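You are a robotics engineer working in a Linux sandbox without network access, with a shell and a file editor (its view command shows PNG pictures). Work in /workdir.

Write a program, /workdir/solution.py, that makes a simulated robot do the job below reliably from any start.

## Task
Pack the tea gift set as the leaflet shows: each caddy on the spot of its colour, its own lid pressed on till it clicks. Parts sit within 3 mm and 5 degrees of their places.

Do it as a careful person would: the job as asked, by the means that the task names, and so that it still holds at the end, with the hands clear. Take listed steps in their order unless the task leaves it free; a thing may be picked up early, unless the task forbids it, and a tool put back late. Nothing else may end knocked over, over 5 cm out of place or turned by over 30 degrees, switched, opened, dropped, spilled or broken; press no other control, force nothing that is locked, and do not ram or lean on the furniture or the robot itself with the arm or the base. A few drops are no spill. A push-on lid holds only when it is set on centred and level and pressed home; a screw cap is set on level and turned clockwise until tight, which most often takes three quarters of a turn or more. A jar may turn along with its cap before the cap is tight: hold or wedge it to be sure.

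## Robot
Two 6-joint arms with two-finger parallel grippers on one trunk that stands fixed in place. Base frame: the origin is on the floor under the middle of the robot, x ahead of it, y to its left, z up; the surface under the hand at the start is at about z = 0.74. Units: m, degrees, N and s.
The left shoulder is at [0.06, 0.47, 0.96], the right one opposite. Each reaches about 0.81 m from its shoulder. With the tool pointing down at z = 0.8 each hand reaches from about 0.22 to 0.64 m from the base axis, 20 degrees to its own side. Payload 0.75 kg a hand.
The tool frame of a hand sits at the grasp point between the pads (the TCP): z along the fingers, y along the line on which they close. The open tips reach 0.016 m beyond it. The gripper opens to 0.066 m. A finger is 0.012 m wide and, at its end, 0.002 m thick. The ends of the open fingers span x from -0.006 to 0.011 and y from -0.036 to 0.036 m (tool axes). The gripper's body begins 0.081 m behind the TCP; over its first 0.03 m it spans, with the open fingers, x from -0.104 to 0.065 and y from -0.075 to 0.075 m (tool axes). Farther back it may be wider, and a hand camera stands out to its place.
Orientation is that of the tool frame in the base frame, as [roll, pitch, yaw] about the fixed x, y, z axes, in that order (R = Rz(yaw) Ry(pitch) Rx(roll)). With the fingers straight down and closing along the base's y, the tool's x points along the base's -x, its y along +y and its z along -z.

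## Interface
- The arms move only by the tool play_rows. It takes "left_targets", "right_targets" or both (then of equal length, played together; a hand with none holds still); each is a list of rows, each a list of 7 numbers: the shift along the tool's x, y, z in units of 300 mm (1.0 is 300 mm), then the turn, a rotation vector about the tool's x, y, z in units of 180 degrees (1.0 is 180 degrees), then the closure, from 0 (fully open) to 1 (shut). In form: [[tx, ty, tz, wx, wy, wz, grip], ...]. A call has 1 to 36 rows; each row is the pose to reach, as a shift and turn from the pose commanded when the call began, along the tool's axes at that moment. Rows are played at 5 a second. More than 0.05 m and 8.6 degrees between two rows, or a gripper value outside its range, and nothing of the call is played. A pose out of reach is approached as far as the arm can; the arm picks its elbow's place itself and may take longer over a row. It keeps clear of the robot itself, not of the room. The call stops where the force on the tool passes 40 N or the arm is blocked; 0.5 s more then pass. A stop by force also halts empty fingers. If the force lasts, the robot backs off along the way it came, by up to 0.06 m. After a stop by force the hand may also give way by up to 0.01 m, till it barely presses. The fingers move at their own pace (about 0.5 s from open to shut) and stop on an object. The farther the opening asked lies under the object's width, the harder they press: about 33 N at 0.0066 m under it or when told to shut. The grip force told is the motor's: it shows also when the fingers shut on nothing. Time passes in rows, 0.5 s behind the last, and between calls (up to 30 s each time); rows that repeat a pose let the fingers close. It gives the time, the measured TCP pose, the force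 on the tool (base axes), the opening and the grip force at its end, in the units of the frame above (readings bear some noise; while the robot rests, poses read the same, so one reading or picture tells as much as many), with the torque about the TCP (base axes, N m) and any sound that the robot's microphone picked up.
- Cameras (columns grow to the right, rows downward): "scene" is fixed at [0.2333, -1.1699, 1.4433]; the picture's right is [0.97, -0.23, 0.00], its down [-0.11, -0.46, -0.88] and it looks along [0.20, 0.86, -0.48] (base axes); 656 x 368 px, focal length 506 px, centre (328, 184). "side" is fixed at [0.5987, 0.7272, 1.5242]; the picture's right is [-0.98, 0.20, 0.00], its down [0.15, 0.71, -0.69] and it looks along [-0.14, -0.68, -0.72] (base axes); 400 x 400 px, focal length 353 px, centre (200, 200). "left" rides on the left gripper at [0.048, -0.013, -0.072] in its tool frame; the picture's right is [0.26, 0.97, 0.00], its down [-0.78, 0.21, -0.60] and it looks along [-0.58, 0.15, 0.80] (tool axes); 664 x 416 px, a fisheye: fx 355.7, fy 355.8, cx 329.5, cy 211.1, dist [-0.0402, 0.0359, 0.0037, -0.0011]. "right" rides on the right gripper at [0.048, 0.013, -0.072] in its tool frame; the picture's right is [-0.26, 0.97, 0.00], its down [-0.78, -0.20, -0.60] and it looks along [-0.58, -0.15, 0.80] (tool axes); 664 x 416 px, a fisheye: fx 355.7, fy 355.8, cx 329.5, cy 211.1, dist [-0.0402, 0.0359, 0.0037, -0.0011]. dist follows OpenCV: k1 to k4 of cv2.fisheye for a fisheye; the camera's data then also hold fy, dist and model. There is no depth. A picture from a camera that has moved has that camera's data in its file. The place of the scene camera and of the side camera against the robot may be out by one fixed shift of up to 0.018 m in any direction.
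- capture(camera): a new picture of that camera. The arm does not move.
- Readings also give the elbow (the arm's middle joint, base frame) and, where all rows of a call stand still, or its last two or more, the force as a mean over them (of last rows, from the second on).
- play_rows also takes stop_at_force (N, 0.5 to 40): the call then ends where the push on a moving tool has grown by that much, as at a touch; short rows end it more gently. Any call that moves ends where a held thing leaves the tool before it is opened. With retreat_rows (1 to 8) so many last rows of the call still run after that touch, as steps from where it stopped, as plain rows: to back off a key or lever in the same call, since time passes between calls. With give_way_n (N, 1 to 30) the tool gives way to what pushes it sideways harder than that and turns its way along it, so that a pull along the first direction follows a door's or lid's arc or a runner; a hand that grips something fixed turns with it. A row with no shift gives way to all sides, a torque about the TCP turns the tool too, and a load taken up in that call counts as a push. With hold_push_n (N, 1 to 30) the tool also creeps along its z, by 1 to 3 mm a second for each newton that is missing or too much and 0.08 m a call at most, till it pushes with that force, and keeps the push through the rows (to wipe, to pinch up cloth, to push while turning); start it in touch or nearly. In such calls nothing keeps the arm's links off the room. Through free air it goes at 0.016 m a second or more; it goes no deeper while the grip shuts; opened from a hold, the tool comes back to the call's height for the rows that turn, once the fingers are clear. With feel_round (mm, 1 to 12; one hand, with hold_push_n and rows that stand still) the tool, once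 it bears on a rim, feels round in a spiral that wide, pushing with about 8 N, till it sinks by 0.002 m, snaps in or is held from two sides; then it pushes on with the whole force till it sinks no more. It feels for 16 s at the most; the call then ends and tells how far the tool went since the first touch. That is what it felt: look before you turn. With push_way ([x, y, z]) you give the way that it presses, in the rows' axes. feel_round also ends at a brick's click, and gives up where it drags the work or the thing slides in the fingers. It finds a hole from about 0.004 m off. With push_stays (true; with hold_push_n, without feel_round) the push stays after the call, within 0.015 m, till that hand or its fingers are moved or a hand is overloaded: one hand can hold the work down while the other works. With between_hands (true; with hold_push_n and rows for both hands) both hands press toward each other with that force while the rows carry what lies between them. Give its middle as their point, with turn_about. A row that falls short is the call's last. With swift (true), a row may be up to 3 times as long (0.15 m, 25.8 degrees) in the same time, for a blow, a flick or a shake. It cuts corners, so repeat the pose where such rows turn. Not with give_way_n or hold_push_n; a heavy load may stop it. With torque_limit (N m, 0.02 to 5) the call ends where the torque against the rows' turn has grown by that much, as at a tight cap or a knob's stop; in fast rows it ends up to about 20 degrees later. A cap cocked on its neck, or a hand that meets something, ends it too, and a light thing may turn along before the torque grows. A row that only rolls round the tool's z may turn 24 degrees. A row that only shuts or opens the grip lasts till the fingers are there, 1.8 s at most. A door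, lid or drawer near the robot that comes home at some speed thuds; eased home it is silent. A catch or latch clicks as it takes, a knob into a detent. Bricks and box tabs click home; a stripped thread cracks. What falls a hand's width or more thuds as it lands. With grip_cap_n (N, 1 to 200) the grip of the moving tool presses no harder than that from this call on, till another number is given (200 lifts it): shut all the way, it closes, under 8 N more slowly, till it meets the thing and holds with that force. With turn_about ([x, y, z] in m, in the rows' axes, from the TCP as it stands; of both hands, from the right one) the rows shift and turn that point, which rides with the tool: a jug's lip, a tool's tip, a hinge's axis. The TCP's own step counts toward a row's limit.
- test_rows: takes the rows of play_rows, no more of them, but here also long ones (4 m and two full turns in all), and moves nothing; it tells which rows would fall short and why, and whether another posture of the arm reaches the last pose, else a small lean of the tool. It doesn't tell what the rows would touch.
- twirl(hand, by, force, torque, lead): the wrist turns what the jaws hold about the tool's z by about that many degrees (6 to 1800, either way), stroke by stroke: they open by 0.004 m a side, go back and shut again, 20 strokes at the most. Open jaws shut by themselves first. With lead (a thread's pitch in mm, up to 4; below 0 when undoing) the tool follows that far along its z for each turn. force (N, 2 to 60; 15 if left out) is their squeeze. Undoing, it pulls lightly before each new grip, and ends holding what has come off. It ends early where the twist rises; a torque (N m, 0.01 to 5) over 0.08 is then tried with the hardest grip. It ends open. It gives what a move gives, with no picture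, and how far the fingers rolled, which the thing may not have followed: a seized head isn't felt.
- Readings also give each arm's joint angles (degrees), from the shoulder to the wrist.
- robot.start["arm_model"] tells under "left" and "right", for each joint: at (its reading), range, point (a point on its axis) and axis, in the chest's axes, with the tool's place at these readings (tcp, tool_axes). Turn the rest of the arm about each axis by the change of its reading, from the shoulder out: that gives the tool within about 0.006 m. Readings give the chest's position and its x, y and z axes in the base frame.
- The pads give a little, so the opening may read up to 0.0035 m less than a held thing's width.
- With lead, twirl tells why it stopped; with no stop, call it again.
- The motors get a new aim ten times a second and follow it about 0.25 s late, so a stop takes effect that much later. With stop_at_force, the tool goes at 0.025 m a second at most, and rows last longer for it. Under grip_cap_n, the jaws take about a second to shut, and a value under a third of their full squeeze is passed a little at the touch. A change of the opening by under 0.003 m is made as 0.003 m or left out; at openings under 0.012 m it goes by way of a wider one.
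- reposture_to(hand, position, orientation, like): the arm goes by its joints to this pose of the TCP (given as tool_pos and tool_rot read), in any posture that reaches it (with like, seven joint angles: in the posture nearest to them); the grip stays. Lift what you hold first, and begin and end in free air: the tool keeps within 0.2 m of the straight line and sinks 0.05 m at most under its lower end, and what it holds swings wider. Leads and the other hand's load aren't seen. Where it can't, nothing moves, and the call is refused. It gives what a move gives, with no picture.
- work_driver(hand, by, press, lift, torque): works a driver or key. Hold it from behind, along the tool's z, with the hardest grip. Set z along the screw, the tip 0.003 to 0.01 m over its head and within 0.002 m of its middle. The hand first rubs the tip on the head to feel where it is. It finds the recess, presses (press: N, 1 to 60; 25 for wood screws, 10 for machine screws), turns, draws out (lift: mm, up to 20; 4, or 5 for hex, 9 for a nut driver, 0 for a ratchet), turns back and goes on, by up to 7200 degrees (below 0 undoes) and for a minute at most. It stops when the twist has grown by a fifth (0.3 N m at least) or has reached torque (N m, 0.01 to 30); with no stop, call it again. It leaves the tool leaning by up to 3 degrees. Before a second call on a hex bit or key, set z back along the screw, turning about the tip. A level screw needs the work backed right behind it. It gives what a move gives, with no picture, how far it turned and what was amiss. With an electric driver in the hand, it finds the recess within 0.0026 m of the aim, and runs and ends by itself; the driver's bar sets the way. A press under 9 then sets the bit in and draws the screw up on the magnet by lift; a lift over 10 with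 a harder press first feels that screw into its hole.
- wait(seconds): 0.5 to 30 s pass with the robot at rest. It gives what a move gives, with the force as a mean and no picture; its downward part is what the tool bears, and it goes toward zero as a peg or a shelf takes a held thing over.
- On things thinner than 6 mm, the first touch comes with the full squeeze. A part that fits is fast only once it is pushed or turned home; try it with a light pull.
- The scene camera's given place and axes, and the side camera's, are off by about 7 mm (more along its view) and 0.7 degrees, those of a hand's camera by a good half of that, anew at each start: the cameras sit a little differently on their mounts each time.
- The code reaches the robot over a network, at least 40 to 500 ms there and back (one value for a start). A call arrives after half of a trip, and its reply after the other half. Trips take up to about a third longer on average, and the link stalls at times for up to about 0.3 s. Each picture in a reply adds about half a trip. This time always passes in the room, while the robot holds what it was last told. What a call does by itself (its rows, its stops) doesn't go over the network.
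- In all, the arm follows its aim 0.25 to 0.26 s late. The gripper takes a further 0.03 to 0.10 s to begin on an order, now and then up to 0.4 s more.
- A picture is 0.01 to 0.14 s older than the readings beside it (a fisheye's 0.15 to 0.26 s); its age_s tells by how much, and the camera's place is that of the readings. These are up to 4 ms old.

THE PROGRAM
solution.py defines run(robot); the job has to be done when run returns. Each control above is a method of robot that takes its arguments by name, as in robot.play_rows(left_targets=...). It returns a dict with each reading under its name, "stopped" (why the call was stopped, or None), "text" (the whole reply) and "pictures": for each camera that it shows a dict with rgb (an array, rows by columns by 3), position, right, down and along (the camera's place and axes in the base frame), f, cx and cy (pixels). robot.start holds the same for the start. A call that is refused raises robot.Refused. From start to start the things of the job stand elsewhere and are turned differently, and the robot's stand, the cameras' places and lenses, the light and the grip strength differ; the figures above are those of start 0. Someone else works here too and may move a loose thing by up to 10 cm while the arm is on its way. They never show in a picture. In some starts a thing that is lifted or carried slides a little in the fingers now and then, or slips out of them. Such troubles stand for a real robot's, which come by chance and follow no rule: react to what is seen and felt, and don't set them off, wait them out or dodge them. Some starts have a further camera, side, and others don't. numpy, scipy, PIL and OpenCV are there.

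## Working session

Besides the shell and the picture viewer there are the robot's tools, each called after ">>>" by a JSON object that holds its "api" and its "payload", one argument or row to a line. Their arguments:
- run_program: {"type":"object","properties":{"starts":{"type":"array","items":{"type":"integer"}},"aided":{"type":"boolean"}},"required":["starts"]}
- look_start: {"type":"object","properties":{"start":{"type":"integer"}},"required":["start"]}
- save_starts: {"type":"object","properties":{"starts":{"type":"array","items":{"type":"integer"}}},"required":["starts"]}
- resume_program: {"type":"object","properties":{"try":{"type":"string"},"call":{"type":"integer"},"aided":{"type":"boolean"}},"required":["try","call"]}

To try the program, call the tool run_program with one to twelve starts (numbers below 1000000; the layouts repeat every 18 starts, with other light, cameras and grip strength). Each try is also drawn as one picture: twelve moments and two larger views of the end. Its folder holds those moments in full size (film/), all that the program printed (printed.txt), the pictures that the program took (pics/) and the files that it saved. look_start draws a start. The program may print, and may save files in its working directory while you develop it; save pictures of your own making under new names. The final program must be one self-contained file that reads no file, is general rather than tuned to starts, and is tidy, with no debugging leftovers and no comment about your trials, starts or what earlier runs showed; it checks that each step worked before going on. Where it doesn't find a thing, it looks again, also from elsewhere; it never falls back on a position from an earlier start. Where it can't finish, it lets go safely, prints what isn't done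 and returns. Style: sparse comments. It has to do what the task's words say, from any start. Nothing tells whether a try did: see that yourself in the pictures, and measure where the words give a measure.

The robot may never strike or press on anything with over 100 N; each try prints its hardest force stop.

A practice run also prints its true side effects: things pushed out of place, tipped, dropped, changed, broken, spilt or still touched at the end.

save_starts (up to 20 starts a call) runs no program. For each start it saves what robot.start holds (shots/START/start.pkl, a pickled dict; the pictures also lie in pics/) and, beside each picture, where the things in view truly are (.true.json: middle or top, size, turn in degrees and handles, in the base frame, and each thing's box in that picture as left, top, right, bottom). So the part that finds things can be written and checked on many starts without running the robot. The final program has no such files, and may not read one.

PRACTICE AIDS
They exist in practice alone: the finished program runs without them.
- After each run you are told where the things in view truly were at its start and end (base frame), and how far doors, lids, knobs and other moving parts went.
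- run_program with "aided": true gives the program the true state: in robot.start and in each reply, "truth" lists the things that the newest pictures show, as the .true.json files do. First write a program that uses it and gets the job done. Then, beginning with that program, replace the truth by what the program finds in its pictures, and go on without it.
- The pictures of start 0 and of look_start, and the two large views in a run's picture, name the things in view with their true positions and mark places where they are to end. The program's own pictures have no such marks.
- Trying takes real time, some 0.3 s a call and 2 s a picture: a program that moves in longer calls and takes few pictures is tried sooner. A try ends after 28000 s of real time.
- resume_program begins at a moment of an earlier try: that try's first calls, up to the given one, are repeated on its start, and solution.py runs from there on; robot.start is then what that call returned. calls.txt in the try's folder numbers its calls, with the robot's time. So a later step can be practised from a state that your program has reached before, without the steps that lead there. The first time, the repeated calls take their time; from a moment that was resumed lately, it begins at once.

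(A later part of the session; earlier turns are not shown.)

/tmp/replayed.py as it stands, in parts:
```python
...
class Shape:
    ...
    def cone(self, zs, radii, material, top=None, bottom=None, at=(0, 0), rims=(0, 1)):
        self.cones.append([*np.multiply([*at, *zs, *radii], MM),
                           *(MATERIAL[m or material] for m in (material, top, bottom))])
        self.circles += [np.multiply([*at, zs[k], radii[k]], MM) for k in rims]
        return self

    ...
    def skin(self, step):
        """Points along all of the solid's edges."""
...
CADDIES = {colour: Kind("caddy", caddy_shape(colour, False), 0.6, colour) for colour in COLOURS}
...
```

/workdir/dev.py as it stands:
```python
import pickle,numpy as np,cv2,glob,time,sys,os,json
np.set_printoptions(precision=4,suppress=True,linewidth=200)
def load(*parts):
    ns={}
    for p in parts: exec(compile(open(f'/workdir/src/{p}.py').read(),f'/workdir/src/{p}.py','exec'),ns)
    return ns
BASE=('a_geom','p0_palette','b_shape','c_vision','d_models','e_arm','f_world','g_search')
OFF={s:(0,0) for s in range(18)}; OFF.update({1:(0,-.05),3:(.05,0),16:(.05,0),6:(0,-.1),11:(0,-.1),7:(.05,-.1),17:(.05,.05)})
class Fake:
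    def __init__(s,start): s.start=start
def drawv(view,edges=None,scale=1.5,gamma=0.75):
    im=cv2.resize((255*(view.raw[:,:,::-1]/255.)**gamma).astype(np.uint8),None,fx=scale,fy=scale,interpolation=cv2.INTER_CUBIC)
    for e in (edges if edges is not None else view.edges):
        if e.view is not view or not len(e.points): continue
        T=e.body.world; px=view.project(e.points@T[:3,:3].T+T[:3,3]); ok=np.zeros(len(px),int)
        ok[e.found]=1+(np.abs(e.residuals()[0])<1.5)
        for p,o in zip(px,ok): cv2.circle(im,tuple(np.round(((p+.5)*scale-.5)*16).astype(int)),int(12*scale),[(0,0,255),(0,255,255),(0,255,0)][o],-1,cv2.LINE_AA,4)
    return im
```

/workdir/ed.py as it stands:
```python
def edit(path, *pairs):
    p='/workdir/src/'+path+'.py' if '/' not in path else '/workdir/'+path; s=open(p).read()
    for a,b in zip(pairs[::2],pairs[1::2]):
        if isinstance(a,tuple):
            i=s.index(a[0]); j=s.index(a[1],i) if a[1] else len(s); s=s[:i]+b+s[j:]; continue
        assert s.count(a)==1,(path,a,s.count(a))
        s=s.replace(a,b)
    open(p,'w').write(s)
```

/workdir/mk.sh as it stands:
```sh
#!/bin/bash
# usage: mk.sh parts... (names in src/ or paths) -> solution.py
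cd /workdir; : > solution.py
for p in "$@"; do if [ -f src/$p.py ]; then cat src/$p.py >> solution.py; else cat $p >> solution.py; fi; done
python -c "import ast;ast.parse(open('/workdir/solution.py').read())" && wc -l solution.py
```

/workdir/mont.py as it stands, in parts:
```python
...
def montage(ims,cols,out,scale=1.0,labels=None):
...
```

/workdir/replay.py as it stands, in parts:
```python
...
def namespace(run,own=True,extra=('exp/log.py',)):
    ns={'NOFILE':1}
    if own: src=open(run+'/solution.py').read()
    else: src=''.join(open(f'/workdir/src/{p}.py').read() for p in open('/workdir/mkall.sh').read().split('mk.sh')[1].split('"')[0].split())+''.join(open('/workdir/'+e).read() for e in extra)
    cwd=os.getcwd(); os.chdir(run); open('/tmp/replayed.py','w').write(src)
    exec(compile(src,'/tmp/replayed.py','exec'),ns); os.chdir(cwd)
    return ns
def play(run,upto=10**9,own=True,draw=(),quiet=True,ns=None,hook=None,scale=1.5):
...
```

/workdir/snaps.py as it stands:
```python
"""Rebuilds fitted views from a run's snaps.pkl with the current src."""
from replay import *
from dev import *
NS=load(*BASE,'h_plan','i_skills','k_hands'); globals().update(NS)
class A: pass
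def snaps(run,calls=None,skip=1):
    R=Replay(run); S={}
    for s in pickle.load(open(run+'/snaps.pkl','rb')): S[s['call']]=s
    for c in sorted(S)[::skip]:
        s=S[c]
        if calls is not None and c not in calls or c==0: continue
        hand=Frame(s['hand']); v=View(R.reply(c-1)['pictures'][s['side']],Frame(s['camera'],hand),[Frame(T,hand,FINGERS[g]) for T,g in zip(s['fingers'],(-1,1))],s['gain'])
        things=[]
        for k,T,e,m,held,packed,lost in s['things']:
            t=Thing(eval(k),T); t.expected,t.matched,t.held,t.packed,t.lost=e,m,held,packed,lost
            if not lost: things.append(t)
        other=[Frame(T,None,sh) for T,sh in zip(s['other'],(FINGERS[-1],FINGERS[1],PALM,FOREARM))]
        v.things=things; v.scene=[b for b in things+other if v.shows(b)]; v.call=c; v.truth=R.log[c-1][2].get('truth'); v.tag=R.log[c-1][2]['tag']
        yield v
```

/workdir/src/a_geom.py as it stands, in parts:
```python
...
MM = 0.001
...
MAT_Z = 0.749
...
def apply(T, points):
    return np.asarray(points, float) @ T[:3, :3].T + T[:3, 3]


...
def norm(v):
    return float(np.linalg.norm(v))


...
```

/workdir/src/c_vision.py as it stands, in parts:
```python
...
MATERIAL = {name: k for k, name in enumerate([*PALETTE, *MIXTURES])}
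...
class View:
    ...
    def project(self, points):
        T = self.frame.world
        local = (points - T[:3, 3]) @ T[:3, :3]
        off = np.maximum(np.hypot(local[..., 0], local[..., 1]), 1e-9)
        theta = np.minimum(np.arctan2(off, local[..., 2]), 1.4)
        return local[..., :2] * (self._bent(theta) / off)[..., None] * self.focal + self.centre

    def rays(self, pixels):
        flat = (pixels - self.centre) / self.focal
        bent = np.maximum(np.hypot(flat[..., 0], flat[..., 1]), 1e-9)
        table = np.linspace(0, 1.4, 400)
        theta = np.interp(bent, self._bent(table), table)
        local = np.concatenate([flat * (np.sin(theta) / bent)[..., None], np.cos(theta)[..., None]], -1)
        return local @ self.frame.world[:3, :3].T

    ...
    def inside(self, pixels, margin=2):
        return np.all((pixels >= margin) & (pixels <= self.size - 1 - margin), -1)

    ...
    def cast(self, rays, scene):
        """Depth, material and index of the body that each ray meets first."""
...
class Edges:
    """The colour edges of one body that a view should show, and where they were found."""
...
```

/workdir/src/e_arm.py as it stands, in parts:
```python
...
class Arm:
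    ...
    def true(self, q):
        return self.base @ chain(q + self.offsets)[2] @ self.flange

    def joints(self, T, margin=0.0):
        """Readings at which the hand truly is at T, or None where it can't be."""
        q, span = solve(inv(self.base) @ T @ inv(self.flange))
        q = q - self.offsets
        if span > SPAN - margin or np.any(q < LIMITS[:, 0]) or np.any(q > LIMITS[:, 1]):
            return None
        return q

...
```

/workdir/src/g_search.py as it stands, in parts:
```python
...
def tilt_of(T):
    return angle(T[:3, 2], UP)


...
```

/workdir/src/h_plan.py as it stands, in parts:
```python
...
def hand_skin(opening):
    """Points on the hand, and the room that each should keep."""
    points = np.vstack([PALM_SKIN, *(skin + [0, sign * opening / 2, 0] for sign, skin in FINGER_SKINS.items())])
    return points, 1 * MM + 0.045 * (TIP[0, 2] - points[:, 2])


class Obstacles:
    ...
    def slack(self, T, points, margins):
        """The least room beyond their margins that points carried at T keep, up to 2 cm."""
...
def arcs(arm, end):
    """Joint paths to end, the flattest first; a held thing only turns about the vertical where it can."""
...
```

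View /workdir/v/r.png

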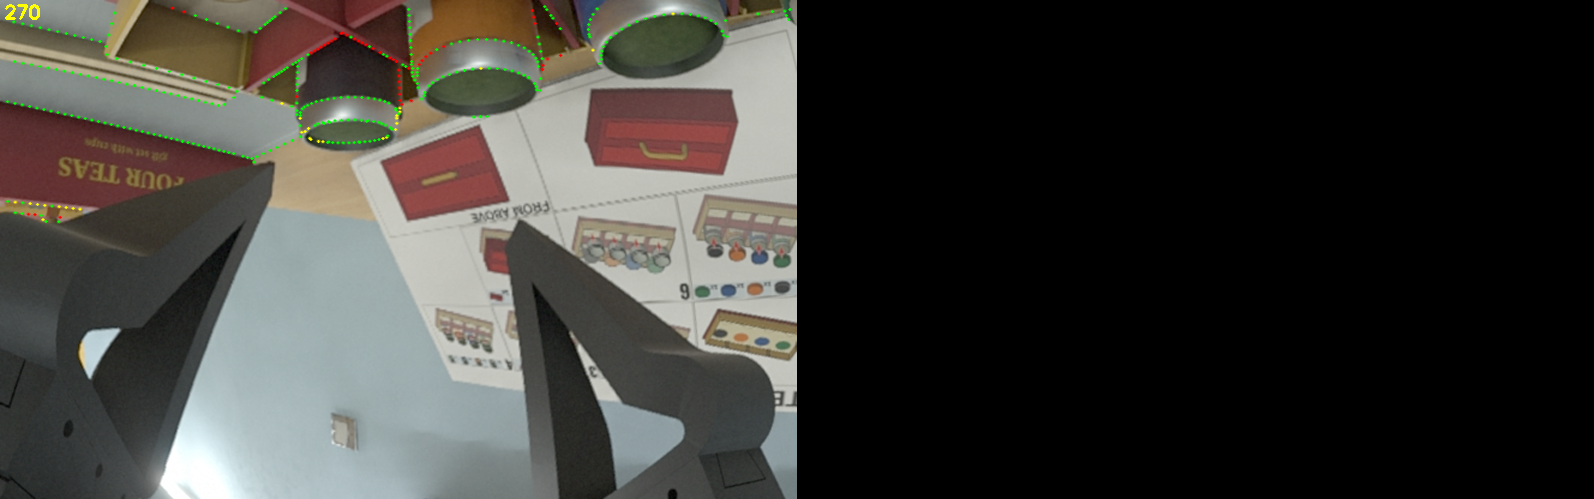

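```bash
cd /workdir; export OMP_NUM_THREADS=1; cat > t33.py <<'E'
from replay import *
run=sys.argv[1]; ns=namespace(run); globals().update({k:v for k,v in ns.items() if k not in('run',)})
wt=ns['way_to']
def way(arm,T,obs):
    r=wt(arm,T,obs)
    if r is None and arm.held:
        end=arm.joints(T); print('from',np.degrees(arm.q).round(),'to',np.degrees(end).round())
        points, margins = hand_skin(arm.width); load = apply(arm.held.T, arm.held.shape.skin(0.015))
        points, margins = np.vstack([points, load]), np.concatenate([margins, np.full(len(load), 2 * MM)])
        ends = [(H[:3, 3], obs.slack(H, points, margins) - 3 * MM, apply(H, points)[:, 2].min() - 3 * MM) for H in (arm.true(arm.q), T)]
        print(ends)
        for path in arcs(arm,end):
            out=[]
            for i,q in enumerate(path):
                H=arm.true(q); need = min(0.014, *(room + 0.15 * norm(H[:2, 3] - at[:2]) for at, room, _ in ends))
                floor = min(MAT_Z + 0.075, *(low + max(0.0, norm(H[:2, 3] - at[:2]) - 0.025) for at, _, low in ends))
                a,b=apply(H, points)[:, 2].min() - floor, obs.slack(H, points, margins) - need
                if a<0 or b<0: out.append((i,round(a*1e3),round(b*1e3)))
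            print(out[:8])
        raise End
    return r
ns['way_to']=way
play(run,ns=ns)
E
python t33.py runs/020_start45; cat t20.py
```

```text
from [ 41.  22. 111. -11.  41.  47.] to [ 34.  57.  42.   6.  77. -58.]
[(array([ 0.4, -0.2,  0.8]), np.float64(0.011016155357273755), np.float64(0.7746710954225048)), (array([ 0.5, -0.1,  0.8]), np.float64(0.005399995865321997), np.float64(0.795934244192001))]
[(1, 5, -2), (2, 5, -5), (3, 1, -7), (4, -5, -14), (5, -11, -17), (6, -17, -17), (7, -23, -17), (8, -29, -18)]
[(15, -5, 6), (16, -3, 6), (17, -1, 6)]
[(4, 26, 0), (5, 33, -2), (6, 41, -2), (7, 49, 0)]
[(3, 29, -1), (4, 41, -4), (5, 54, -4)]
[(2, 27, -1), (3, 43, -4)]
[(2, 38, -3)]
[(1, 26, 0), (2, 50, -5)]
from dev import *
globals().update(load(*BASE,'h_plan'))
from tr import truth
def build(s):
    start=pickle.load(open(f'shots/{s}/start.pkl','rb')); w=World(Fake(start)); o=np.array([*OFF[s],MAT_Z]); c=spread(1,1,1,1,1,1)
    w.tray=w.add(TRAY,pose(o+[.54,-.02,0]),c); w.mat=w.add(MAT,w.tray.T@pose([-.055,0,0]),c); w.surroundings+=[Thing(TABLE,pose(),w.mat),Thing(LEAFLET,pose(),w.mat)]
    for t in truth(s):
        n=t['name'].split(); p=np.array(t['centre'])
        if 'divider' in n:
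            k=LONG if 'long' in n else SHORT; T=pose([*p[:2],MAT_Z],rot_z(t['yaw'])); w.add(k,T,c); w.add(HOLDERS[k],T,c)
        elif 'cover' in n: w.add(COVER,pose([*p[:2],MAT_Z],rot_z(t['yaw'])),c)
        else:
            k=CUP if 'cup' in n else LIDS[n[0]] if 'lid' in n else CADDIES[n[0]]
            if t['tilt']>45: T=lying_poses(k,w.mat,p[None,:2])[0 if p[0]>.7 else 4]
            else:
                T=standing_poses(k,w.mat,p[None,:2])[0]
                for _ in range(3): T=standing_poses(k,w.mat,(T[:3,3]+p-apply(T,k.shape.middle))[None,:2])[0] if t['tilt']>1 else T
            w.add(k,T,c)
    return w
def setq(arm,T): arm.q=arm.joints(T); arm.hand=Frame(T)
def sim(s):
    w=build(s); tr=w.tray.T; by=lambda k:[t for t in w.things if t.kind is k]
    jobs=[(by(LONG)[0],tr@pose([0,0,.008],rot_z(90)))]+[(t,tr@pose([0,k*.066,.008])) for t,k in zip(by(SHORT)[::-1],(-1,0,1))]
    for F,z in((CADDIES,.008),(LIDS,.0555)): jobs+=[(by(F[c])[0],tr@pose([.033,(1.5-k)*.066,z])) for k,c in enumerate(COLOURS) if by(F[c])]
    jobs+=[(t,tr@pose([-.033,(k-1.5)*.066,.008])) for k,t in enumerate(sorted(by(CUP),key=lambda t:t.T[1,3]))]+[(by(COVER)[0],tr@pose([0,0,.008],rot_z(90)))]
    out=[]; t00=time.time(); worst=0
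    for th,goal in jobs:
        o=th.kind.name.split()[-1][:3]+':'
        for n in range(4):
            t0=time.time(); hop=route(w,th,goal,lambda:0); worst=max(worst,time.time()-t0)
            if hop is None: o+='NONE'; break
            arm=hop.arm; o+=f"{arm.side[0]}{180-tilt_of(hop.grip.T):.0f}({hop.cost:.1f})"
            ob=Obstacles(w.standing(th)); setq(arm,shifted(hop.hand,UP*rise_for(th.kind,False))); arm.width=hop.grip.width
            th.T=inv(hop.hand)@th.T; th.parent=arm.hand; arm.held=th; r=rise_for(th.kind,hop.final)
            c,H=stance(arm,th.kind,hop.target,inv(th.T),arm.width,r,ob); t0=time.time(); p=way_to(arm,shifted(H,r*UP),ob) if H is not None else None; worst=max(worst,time.time()-t0)
            if p is None: o+='!WAY'
            arm.held=None; th.parent=None; th.T=hop.target
            if hop.final: break
        th.T=goal; out.append(o)
    print(s,' '.join(out),f'[{time.time()-t00:.0f}s {worst:.1f}]',flush=True)
if __name__=='__main__':
    for s in sys.argv[1:]: sim(int(s))
```

```bash
cd /workdir; export OMP_NUM_THREADS=1; python - <<'E'
from ed import edit
edit('b_shape', '''        self.prisms, self.cones, self.lines, self.circles = [], [], [], []
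''', '''        self.prisms, self.cones, self.lines, self.circles = [], [], [], []
        self.hollow = None
''', '''    def done(self, step):''', '''    def well(self, mouth, floor, radius, wall, bottom):
        """A round hollow along the axis, which only shows in pictures."""
        self.hollow = mouth * MM, floor * MM, radius * MM, MATERIAL[wall], MATERIAL[bottom]
        self.circles += [np.multiply([0, 0, z, radius], MM) for z in (mouth, floor)]
        return self

    def done(self, step):''', '''        depth[near], material[near] = hits[first, each], kinds[first, each]
''', '''        hits, kinds = hits[first, each], kinds[first, each]
        if self.hollow:
            mouth, floor, radius, wall, bottom = self.hollow
            at = eye + np.minimum(hits, 9)[:, None] * rays
            into = np.flatnonzero((np.abs(at[:, 2] - mouth) < 1e-6) & (np.hypot(*at.T[:2]) < radius))
            at, flat = at[into, :2], rays[into, :2]
            qa, qb, qc = np.square(flat).sum(1), (at * flat).sum(1), np.square(at).sum(1) - radius ** 2
            to_wall, to_floor = (np.sqrt(qb * qb - qa * qc) - qb) / qa, (floor - mouth) / rays[into, 2]
            hits[into] += np.minimum(to_wall, to_floor)
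            kinds[into] = np.where(to_wall < to_floor, wall, bottom)
        depth[near], material[near] = hits, kinds
''')
edit('d_models', '''    return shape.cone((57.2, 57.25), (20, 20), "tea", rims=(1,)).done(3)''', '''    return shape.well(57.2, 52, 20.3, "lining", "tea").done(3)''')
edit('p0_palette', '''    "tea": (''', '''    "lining": (45, 45, 42, 0.50, 0.10, 0.14),
    "tea": (''')
E
cat > t34.py <<'E'
from snaps import *
# radial profiles of open caddies seen from different elevations
ims=[]
for run in sorted(glob.glob('runs/019*'))+['runs/020_start37','runs/020_start43']:
  n=0
  for v in snaps(run,skip=3):
    for t in v.things:
        if t.kind.family=='caddy' and t.kind in CADDIES.values() and t.expected>60 and tilt_of(t.T)<1 and not t.held:
            c=apply(t.T,[0,0,.052]); d=norm(c-v.eye); px=v.project(c)
            if d<.15 and v.inside(px,65) and n<4 and np.isfinite(v.cast(v.rays(px[None]),[])[0][0])==False:
                e=Edges(v,t,v.scene,3); im=drawv(v,[e],2.5,.6); x,y=(px*2.5).astype(int); ims.append(im[y-150:y+150,x-150:x+150]); n+=1
print(len(ims)); montage(ims[:15],5,'v/r.png',1.0)
E
python t34.py
```

```text
20
```

View /workdir/v/r.png

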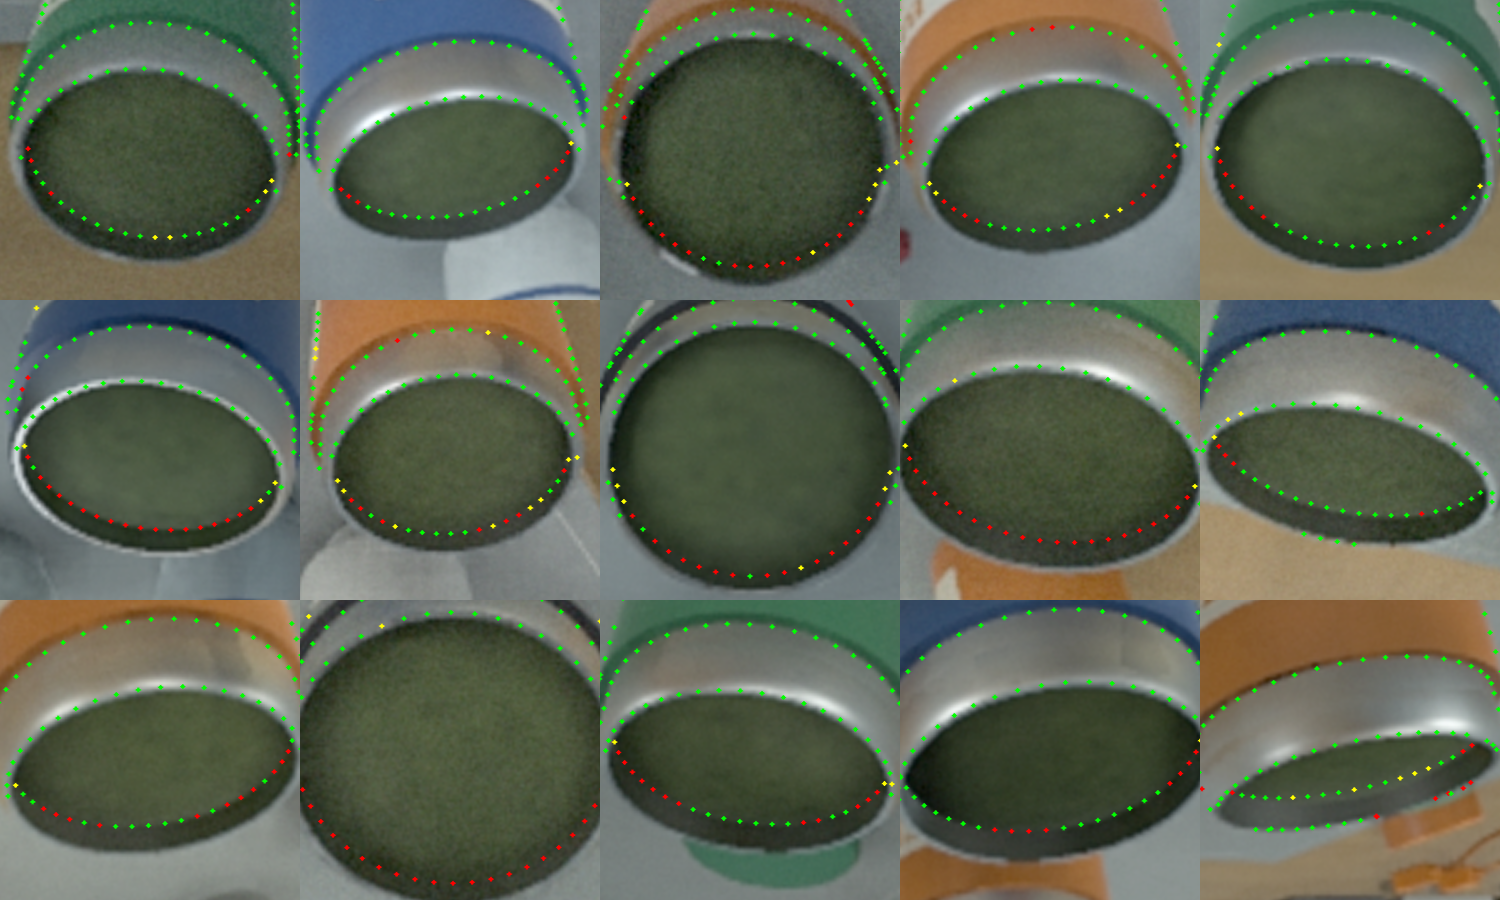

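```bash
cd /workdir && ls && wc -l src/* && cat mkall.sh && cat src/a_geom.py src/p0_palette.py src/b_shape.py
```

```text
anch.pkl
ba.py
bak
cal0.py
cal2.pkl
close.pkl
dev.py
dims.pkl
ed.py
exp
mk.sh
mkall.sh
mod.py
mod2.py
mont.py
moves.pkl
old_vision.py
pic.py
pics
replay.py
rp.py
runs
shots
snaps.py
solution.py
src
st.sh
start0
sv.py
t1.py
t10.py
t11.py
t12.py
t13.py
t14.py
t15.py
t16.py
t17.py
t18.py
t19.py
t2.py
t20.py
t21.py
t22.py
t23.py
t24.py
t25.py
t26.py
t27.py
t28.py
t29.py
t3.py
t30.py
t31.py
t32.py
t33.py
t34.py
t4.py
t5.py
t6.py
t7.py
t8.py
t9.py
tones.pkl
tr.py
v
   102 src/a_geom.py
   172 src/b_shape.py
   242 src/c_vision.py
   130 src/d_models.py
   241 src/e_arm.py
   192 src/f_world.py
   145 src/g_search.py
   247 src/h_plan.py
   218 src/i_skills.py
   146 src/j_job.py
   258 src/k_hands.py
   182 src/old_vision.py
    28 src/p0_palette.py
  2303 total
#!/bin/bash
cd /workdir; ./mk.sh a_geom p0_palette b_shape c_vision d_models e_arm f_world g_search h_plan i_skills k_hands j_job "$@"
"""Packs the tea gift set: dividers, caddies, lids, cups, cover."""
import contextlib
import copy
import itertools
import math

import cv2
import numpy as np
from scipy.spatial.transform import Rotation

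MM = 0.001
DEG = math.pi / 180
TABLE_Z = 0.740
MAT_Z = 0.749
UP = np.array([0.0, 0.0, 1.0])


# ---------------------------------------------------------------- geometry

def rot(vector):
    return cv2.Rodrigues(np.array(vector, float))[0]


def rot_x(degrees):
    return rot([degrees * DEG, 0, 0])


def rot_y(degrees):
    return rot([0, degrees * DEG, 0])


def rot_z(degrees):
    return rot([0, 0, degrees * DEG])


def rotvec(R):
    return Rotation.from_matrix(R).as_rotvec()


def pose(position=(0, 0, 0), R=None):
    T = np.eye(4)
    T[:3, 3] = position
    if R is not None:
        T[:3, :3] = R
    return T


def inv(T):
    return pose(-T[:3, :3].T @ T[:3, 3], T[:3, :3].T)


def apply(T, points):
    return np.asarray(points, float) @ T[:3, :3].T + T[:3, 3]


def shifted(T, shift):
    return pose(T[:3, 3] + shift, T[:3, :3])


def nudged(T, step):
    """T after a shift and a turn about its own origin, both in the parent's axes."""
    return pose(T[:3, 3] + step[:3], rot(step[3:]) @ T[:3, :3])


def gap(A, B):
    """The step that nudges B onto A."""
    return np.concatenate([A[:3, 3] - B[:3, 3], rotvec(A[:3, :3] @ B[:3, :3].T)])


def unit(v):
    v = np.asarray(v, float)
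    return v / np.maximum(np.linalg.norm(v, axis=-1, keepdims=True), 1e-12)


def norm(v):
    return float(np.linalg.norm(v))


def angle(a, b):
    return math.acos(np.clip(unit(a) @ unit(b), -1, 1)) / DEG


def heading(v):
    return math.atan2(v[1], v[0]) / DEG


def swing(a, b):
    """The smallest rotation that takes direction a to direction b."""
    axis = np.cross(a, b)
    if norm(axis) < 1e-9:
        axis = np.cross(a, [0.6, 0.8, 0.1])
    return rot(unit(axis) * angle(a, b) * DEG)


def spread(x, y, z, roll, pitch, yaw):
    """A pose covariance from deviations in millimetres and degrees."""
    return np.diag(np.square([x * MM, y * MM, z * MM, roll * DEG, pitch * DEG, yaw * DEG]))


def carrying(lever):
    """Turns a small step of a body into that of a point which it carries at the lever's end."""
    return np.block([[np.eye(3), np.cross(np.eye(3), lever).T], [np.zeros((3, 3)), np.eye(3)]])


# Usual colour of each surface, and how far its three tones may stray.
PALETTE = {
    "any": (90, 90, 90, 9.0, 9.0, 9.0),
    "hidden": (30, 30, 30, 9.0, 9.0, 9.0),
    "finger": (28, 27, 25, 0.35, 0.08, 0.11),
    "mat": (101, 104, 102, 0.28, 0.06, 0.07),
    "table": (127, 95, 58, 0.30, 0.08, 0.16),
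    "holder": (79, 65, 47, 0.38, 0.08, 0.10),
    "cream": (170, 158, 133, 0.32, 0.06, 0.08),
    "gold": (114, 86, 37, 0.35, 0.08, 0.17),
    "red": (77, 28, 27, 0.45, 0.23, 0.14),
    "green": (35, 72, 46, 0.30, 0.19, 0.11),
    "blue": (33, 56, 98, 0.30, 0.16, 0.21),
    "orange": (152, 78, 34, 0.28, 0.10, 0.23),
    "black": (29, 28, 29, 0.35, 0.07, 0.09),
    "label": (125, 118, 100, 0.30, 0.09, 0.11),
    "tin": (90, 86, 79, 0.38, 0.10, 0.16),
    "lining": (45, 45, 42, 0.50, 0.10, 0.14),
    "tea": (34, 39, 24, 0.35, 0.08, 0.14),
    "china": (124, 126, 122, 0.30, 0.05, 0.08),
    "rim": (166, 168, 169, 0.25, 0.05, 0.07),
    "bowl": (80, 83, 80, 0.32, 0.05, 0.07),
    "stripe": (64, 74, 96, 0.35, 0.11, 0.19),
}
COLOURS = ("green", "blue", "orange", "black")
MIXTURES = {"spot": COLOURS, **{colour + " side": (colour, "label") for colour in COLOURS}}

# ---------------------------------------------------------------- solid models

DIRECTIONS = np.array([[math.sqrt(1 - z * z) * math.cos(2.4 * k), math.sqrt(1 - z * z) * math.sin(2.4 * k), z]
                       for k, z in enumerate(np.linspace(-0.99, 0.99, 100))])


class Shape:
    """A union of convex prisms and upright cone sections, given in millimetres."""

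    def __init__(self):
        self.prisms, self.cones, self.lines, self.circles = [], [], [], []
        self.hollow = None

    def prism(self, near, far, material, cap=None, edges=True):
        """A solid between two matching polygons; cap is the far face's material."""
        near, far = np.array(near, float) * MM, np.array(far, float) * MM
        inside = np.vstack([near, far]).mean(0)
        count = len(near)
        faces = [near, far] + [np.array([near[i - 1], near[i], far[i], far[i - 1]]) for i in range(count)]
        planes = []
        for k, face in enumerate(faces):
            normal = unit(np.cross(face, np.roll(face, -1, 0)).sum(0))
            normal *= np.sign(normal @ (face.mean(0) - inside))
            planes.append([*normal, normal @ face.mean(0), MATERIAL[cap if k == 1 and cap else material]])
        self.prisms.append((np.array(planes), np.vstack([near, far])))
        if edges:
            for i in range(count):
                self.lines += [(near[i - 1], near[i]), (far[i - 1], far[i]), (near[i], far[i])]
        return self

    def box(self, xs, ys, zs, material, top=None, edges=True):
        outline = [(xs[0], ys[0]), (xs[1], ys[0]), (xs[1], ys[1]), (xs[0], ys[1])]
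        return self.prism([(*p, zs[0]) for p in outline], [(*p, zs[1]) for p in outline], material, top, edges)

    def cone(self, zs, radii, material, top=None, bottom=None, at=(0, 0), rims=(0, 1)):
        self.cones.append([*np.multiply([*at, *zs, *radii], MM),
                           *(MATERIAL[m or material] for m in (material, top, bottom))])
        self.circles += [np.multiply([*at, zs[k], radii[k]], MM) for k in rims]
        return self

    def well(self, mouth, floor, radius, wall, bottom):
        """A round hollow along the axis, which only shows in pictures."""
        self.hollow = mouth * MM, floor * MM, radius * MM, MATERIAL[wall], MATERIAL[bottom]
        self.circles += [np.multiply([0, 0, z, radius], MM) for z in (mouth, floor)]
        return self

    def done(self, step):
        width = max([len(p) for p, _ in self.prisms], default=0)
        self.planes = np.array([np.resize(p, (width, 5)) for p, _ in self.prisms])
        self.cones = np.array(self.cones).reshape(-1, 9)
        self.step = step * MM
        points, tangents = [np.zeros((0, 3))], [np.zeros((0, 3))]
        for a, b in self.lines:
            count = int(norm(b - a) / self.step + 0.3)
            points.append(a + np.outer((np.arange(count) + 0.5) / max(count, 1), b - a))
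            tangents.append(np.tile(unit(b - a), (count, 1)))
        for x, y, z, radius in self.circles:
            turn = np.linspace(0, 2 * np.pi, 48, endpoint=False)
            points.append(np.column_stack([x + radius * np.cos(turn), y + radius * np.sin(turn), z + 0 * turn]))
            tangents.append(np.column_stack([-np.sin(turn), np.cos(turn), 0 * turn]))
        self.points, self.tangents = np.vstack(points), np.vstack(tangents)
        corners = [c for _, c in self.prisms]
        for x, y, z0, z1, r0, r1, *_ in self.cones:
            corners.append([[x - max(r0, r1), y - max(r0, r1), z0], [x + max(r0, r1), y + max(r0, r1), z1]])
        corners = np.vstack(corners)
        self.low, self.high = corners.min(0), corners.max(0)
        self.middle, self.radius = (self.low + self.high) / 2, norm(self.high - self.low) / 2
        self.looks = {}
        return self

    def distance(self, points):
        """A lower bound of each point's distance from the solid."""
        nearest = np.full(len(points), np.inf)
        if len(self.planes):
            nearest = (self.planes[..., :3] @ points.T - self.planes[..., 3:4]).max(1).min(0)
        if len(self.cones):
            x, y, z0, z1, r0, r1 = self.cones.T[:6, :, None]
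            px, py, pz = points.T
            radial = np.hypot(px - x, py - y) - r0 - (r1 - r0) * np.clip((pz - z0) / (z1 - z0), 0, 1)
            nearest = np.minimum(nearest, np.maximum(radial, np.maximum(z0 - pz, pz - z1)).min(0))
        return nearest

    def skin(self, step):
        """Points along all of the solid's edges."""
        turn = np.linspace(0, 2 * np.pi, 20, endpoint=False)
        points = [np.column_stack([x + r * np.cos(turn), y + r * np.sin(turn), z + 0 * turn])
                  for x, y, z0, z1, r0, r1, *_ in self.cones for z, r in ((z0, r0), (z1, r1))]
        for _, corners in self.prisms:
            near, far = np.split(corners, 2)
            for a, b in zip([*near, *far, *near], [*np.roll(near, 1, 0), *np.roll(far, 1, 0), *far]):
                points.append(np.linspace(a, b, math.ceil(norm(b - a) / step) + 1))
        points = np.vstack(points)
        return points[np.unique(np.round(points / min(step / 2, 2 * MM)), axis=0, return_index=True)[1]]

    def look(self, k):
        """Surface points seen from direction k and their materials, small areas favoured."""
        if k not in self.looks:
            grid = np.stack(np.meshgrid(*[np.linspace(-1, 1, 70)] * 2, [0]), -1).reshape(-1, 3)
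            eye = self.middle + 0.35 * DIRECTIONS[k]
            rays = unit(self.middle + self.radius * grid @ swing(UP, DIRECTIONS[k]).T - eye)
            depth, material = self.cast(eye, rays)
            hit = np.flatnonzero(np.isfinite(depth) & (material > MATERIAL["hidden"]))
            hit = hit[np.argsort(material[hit], kind="stable")]
            share = np.cumsum(np.bincount(material[hit])[material[hit]] ** -0.5)
            hit = hit[np.searchsorted(share, (np.arange(48) + 0.5) / 48 * share[-1])]
            self.looks[k] = eye + depth[hit, None] * rays[hit], material[hit]
        return self.looks[k]

    def outline(self, eye):
        """Edge samples with tangents, including the cones' silhouettes as seen from eye."""
        points, tangents = [self.points], [self.tangents]
        for x, y, z0, z1, r0, r1, *_ in self.cones:
            count = int((z1 - z0) / self.step + 0.5)
            reach = math.hypot(eye[0] - x, eye[1] - y)
            radius = r0 + (r1 - r0) * (eye[2] - z0) / (z1 - z0)
            if count == 0 or reach <= abs(radius):
                continue
            for sign in (-1, 1):
                turn = math.atan2(eye[1] - y, eye[0] - x) + sign * math.acos(radius / reach)
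                a, b = (np.array([x + r * math.cos(turn), y + r * math.sin(turn), z]) for r, z in ((r0, z0), (r1, z1)))
                points.append(a + np.outer((np.arange(count) + 0.5) / count, b - a))
                tangents.append(np.tile(unit(b - a), (count, 1)))
        return np.vstack(points), np.vstack(tangents)

    def cast(self, eye, rays):
        """Distance to the first hit along each ray, and the material there."""
        depth, material = np.full(len(rays), np.inf), np.zeros(len(rays), int)
        rays = np.where(np.abs(rays) < 1e-9, 1e-9, rays)
        a, b = (self.low - eye) / rays, (self.high - eye) / rays
        near = np.flatnonzero(np.maximum(np.minimum(a, b).max(1), 0) <= np.maximum(a, b).min(1))
        if len(near) == 0:
            return depth, material
        rays, hits, kinds = rays[near], [], []
        with np.errstate(divide="ignore", invalid="ignore"):
            if len(self.planes):
                slope = np.einsum("mkj,nj->kmn", self.planes[..., :3], rays, optimize=True)
                reach = (self.planes[..., 3] - self.planes[..., :3] @ eye).T[..., None] / slope
                enter = np.where(slope < 0, reach, -np.inf)
                first, leave = enter.max(0), np.where(slope > 0, reach, np.inf).min(0)
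                hits.append(np.where((first <= leave) & (first > 0), first, np.inf))
                kinds.append(np.take_along_axis(self.planes[..., 4], enter.argmax(0), 1))
            if len(self.cones):
                x, y, z0, z1, r0, r1, side, top, bottom = self.cones.T[..., None]
                ex, ey, slope = eye[0] - x, eye[1] - y, (r1 - r0) / (z1 - z0)
                radius = r0 + slope * (eye[2] - z0)
                dx, dy, dz = rays.T
                qa = dx * dx + dy * dy - (slope * dz) ** 2
                qb = ex * dx + ey * dy - radius * slope * dz
                t = (-qb - np.sqrt(qb * qb - qa * (ex * ex + ey * ey - radius * radius))) / qa
                z = eye[2] + t * dz
                hits.append(np.where((t > 0) & (z >= z0) & (z <= z1), t, np.inf))
                kinds.append(side + 0 * dz)
                for level, radius, kind in ((z1, r1, top), (z0, r0, bottom)):
                    t = (level - eye[2]) / dz
                    hits.append(np.where((t > 0) & (np.hypot(ex + t * dx, ey + t * dy) <= radius), t, np.inf))
                    kinds.append(kind + 0 * dz)
        hits, kinds = np.vstack(hits), np.vstack(kinds)
        first, each = hits.argmin(0), np.arange(len(near))
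        hits, kinds = hits[first, each], kinds[first, each]
        if self.hollow:
            mouth, floor, radius, wall, bottom = self.hollow
            at = eye + np.minimum(hits, 9)[:, None] * rays
            into = np.flatnonzero((np.abs(at[:, 2] - mouth) < 1e-6) & (np.hypot(*at.T[:2]) < radius))
            at, flat = at[into, :2], rays[into, :2]
            qa, qb, qc = np.square(flat).sum(1), (at * flat).sum(1), np.square(at).sum(1) - radius ** 2
            to_wall, to_floor = (np.sqrt(qb * qb - qa * qc) - qb) / qa, (floor - mouth) / rays[into, 2]
            hits[into] += np.minimum(to_wall, to_floor)
            kinds[into] = np.where(to_wall < to_floor, wall, bottom)
        depth[near], material[near] = hits, kinds
        return depth, material
```

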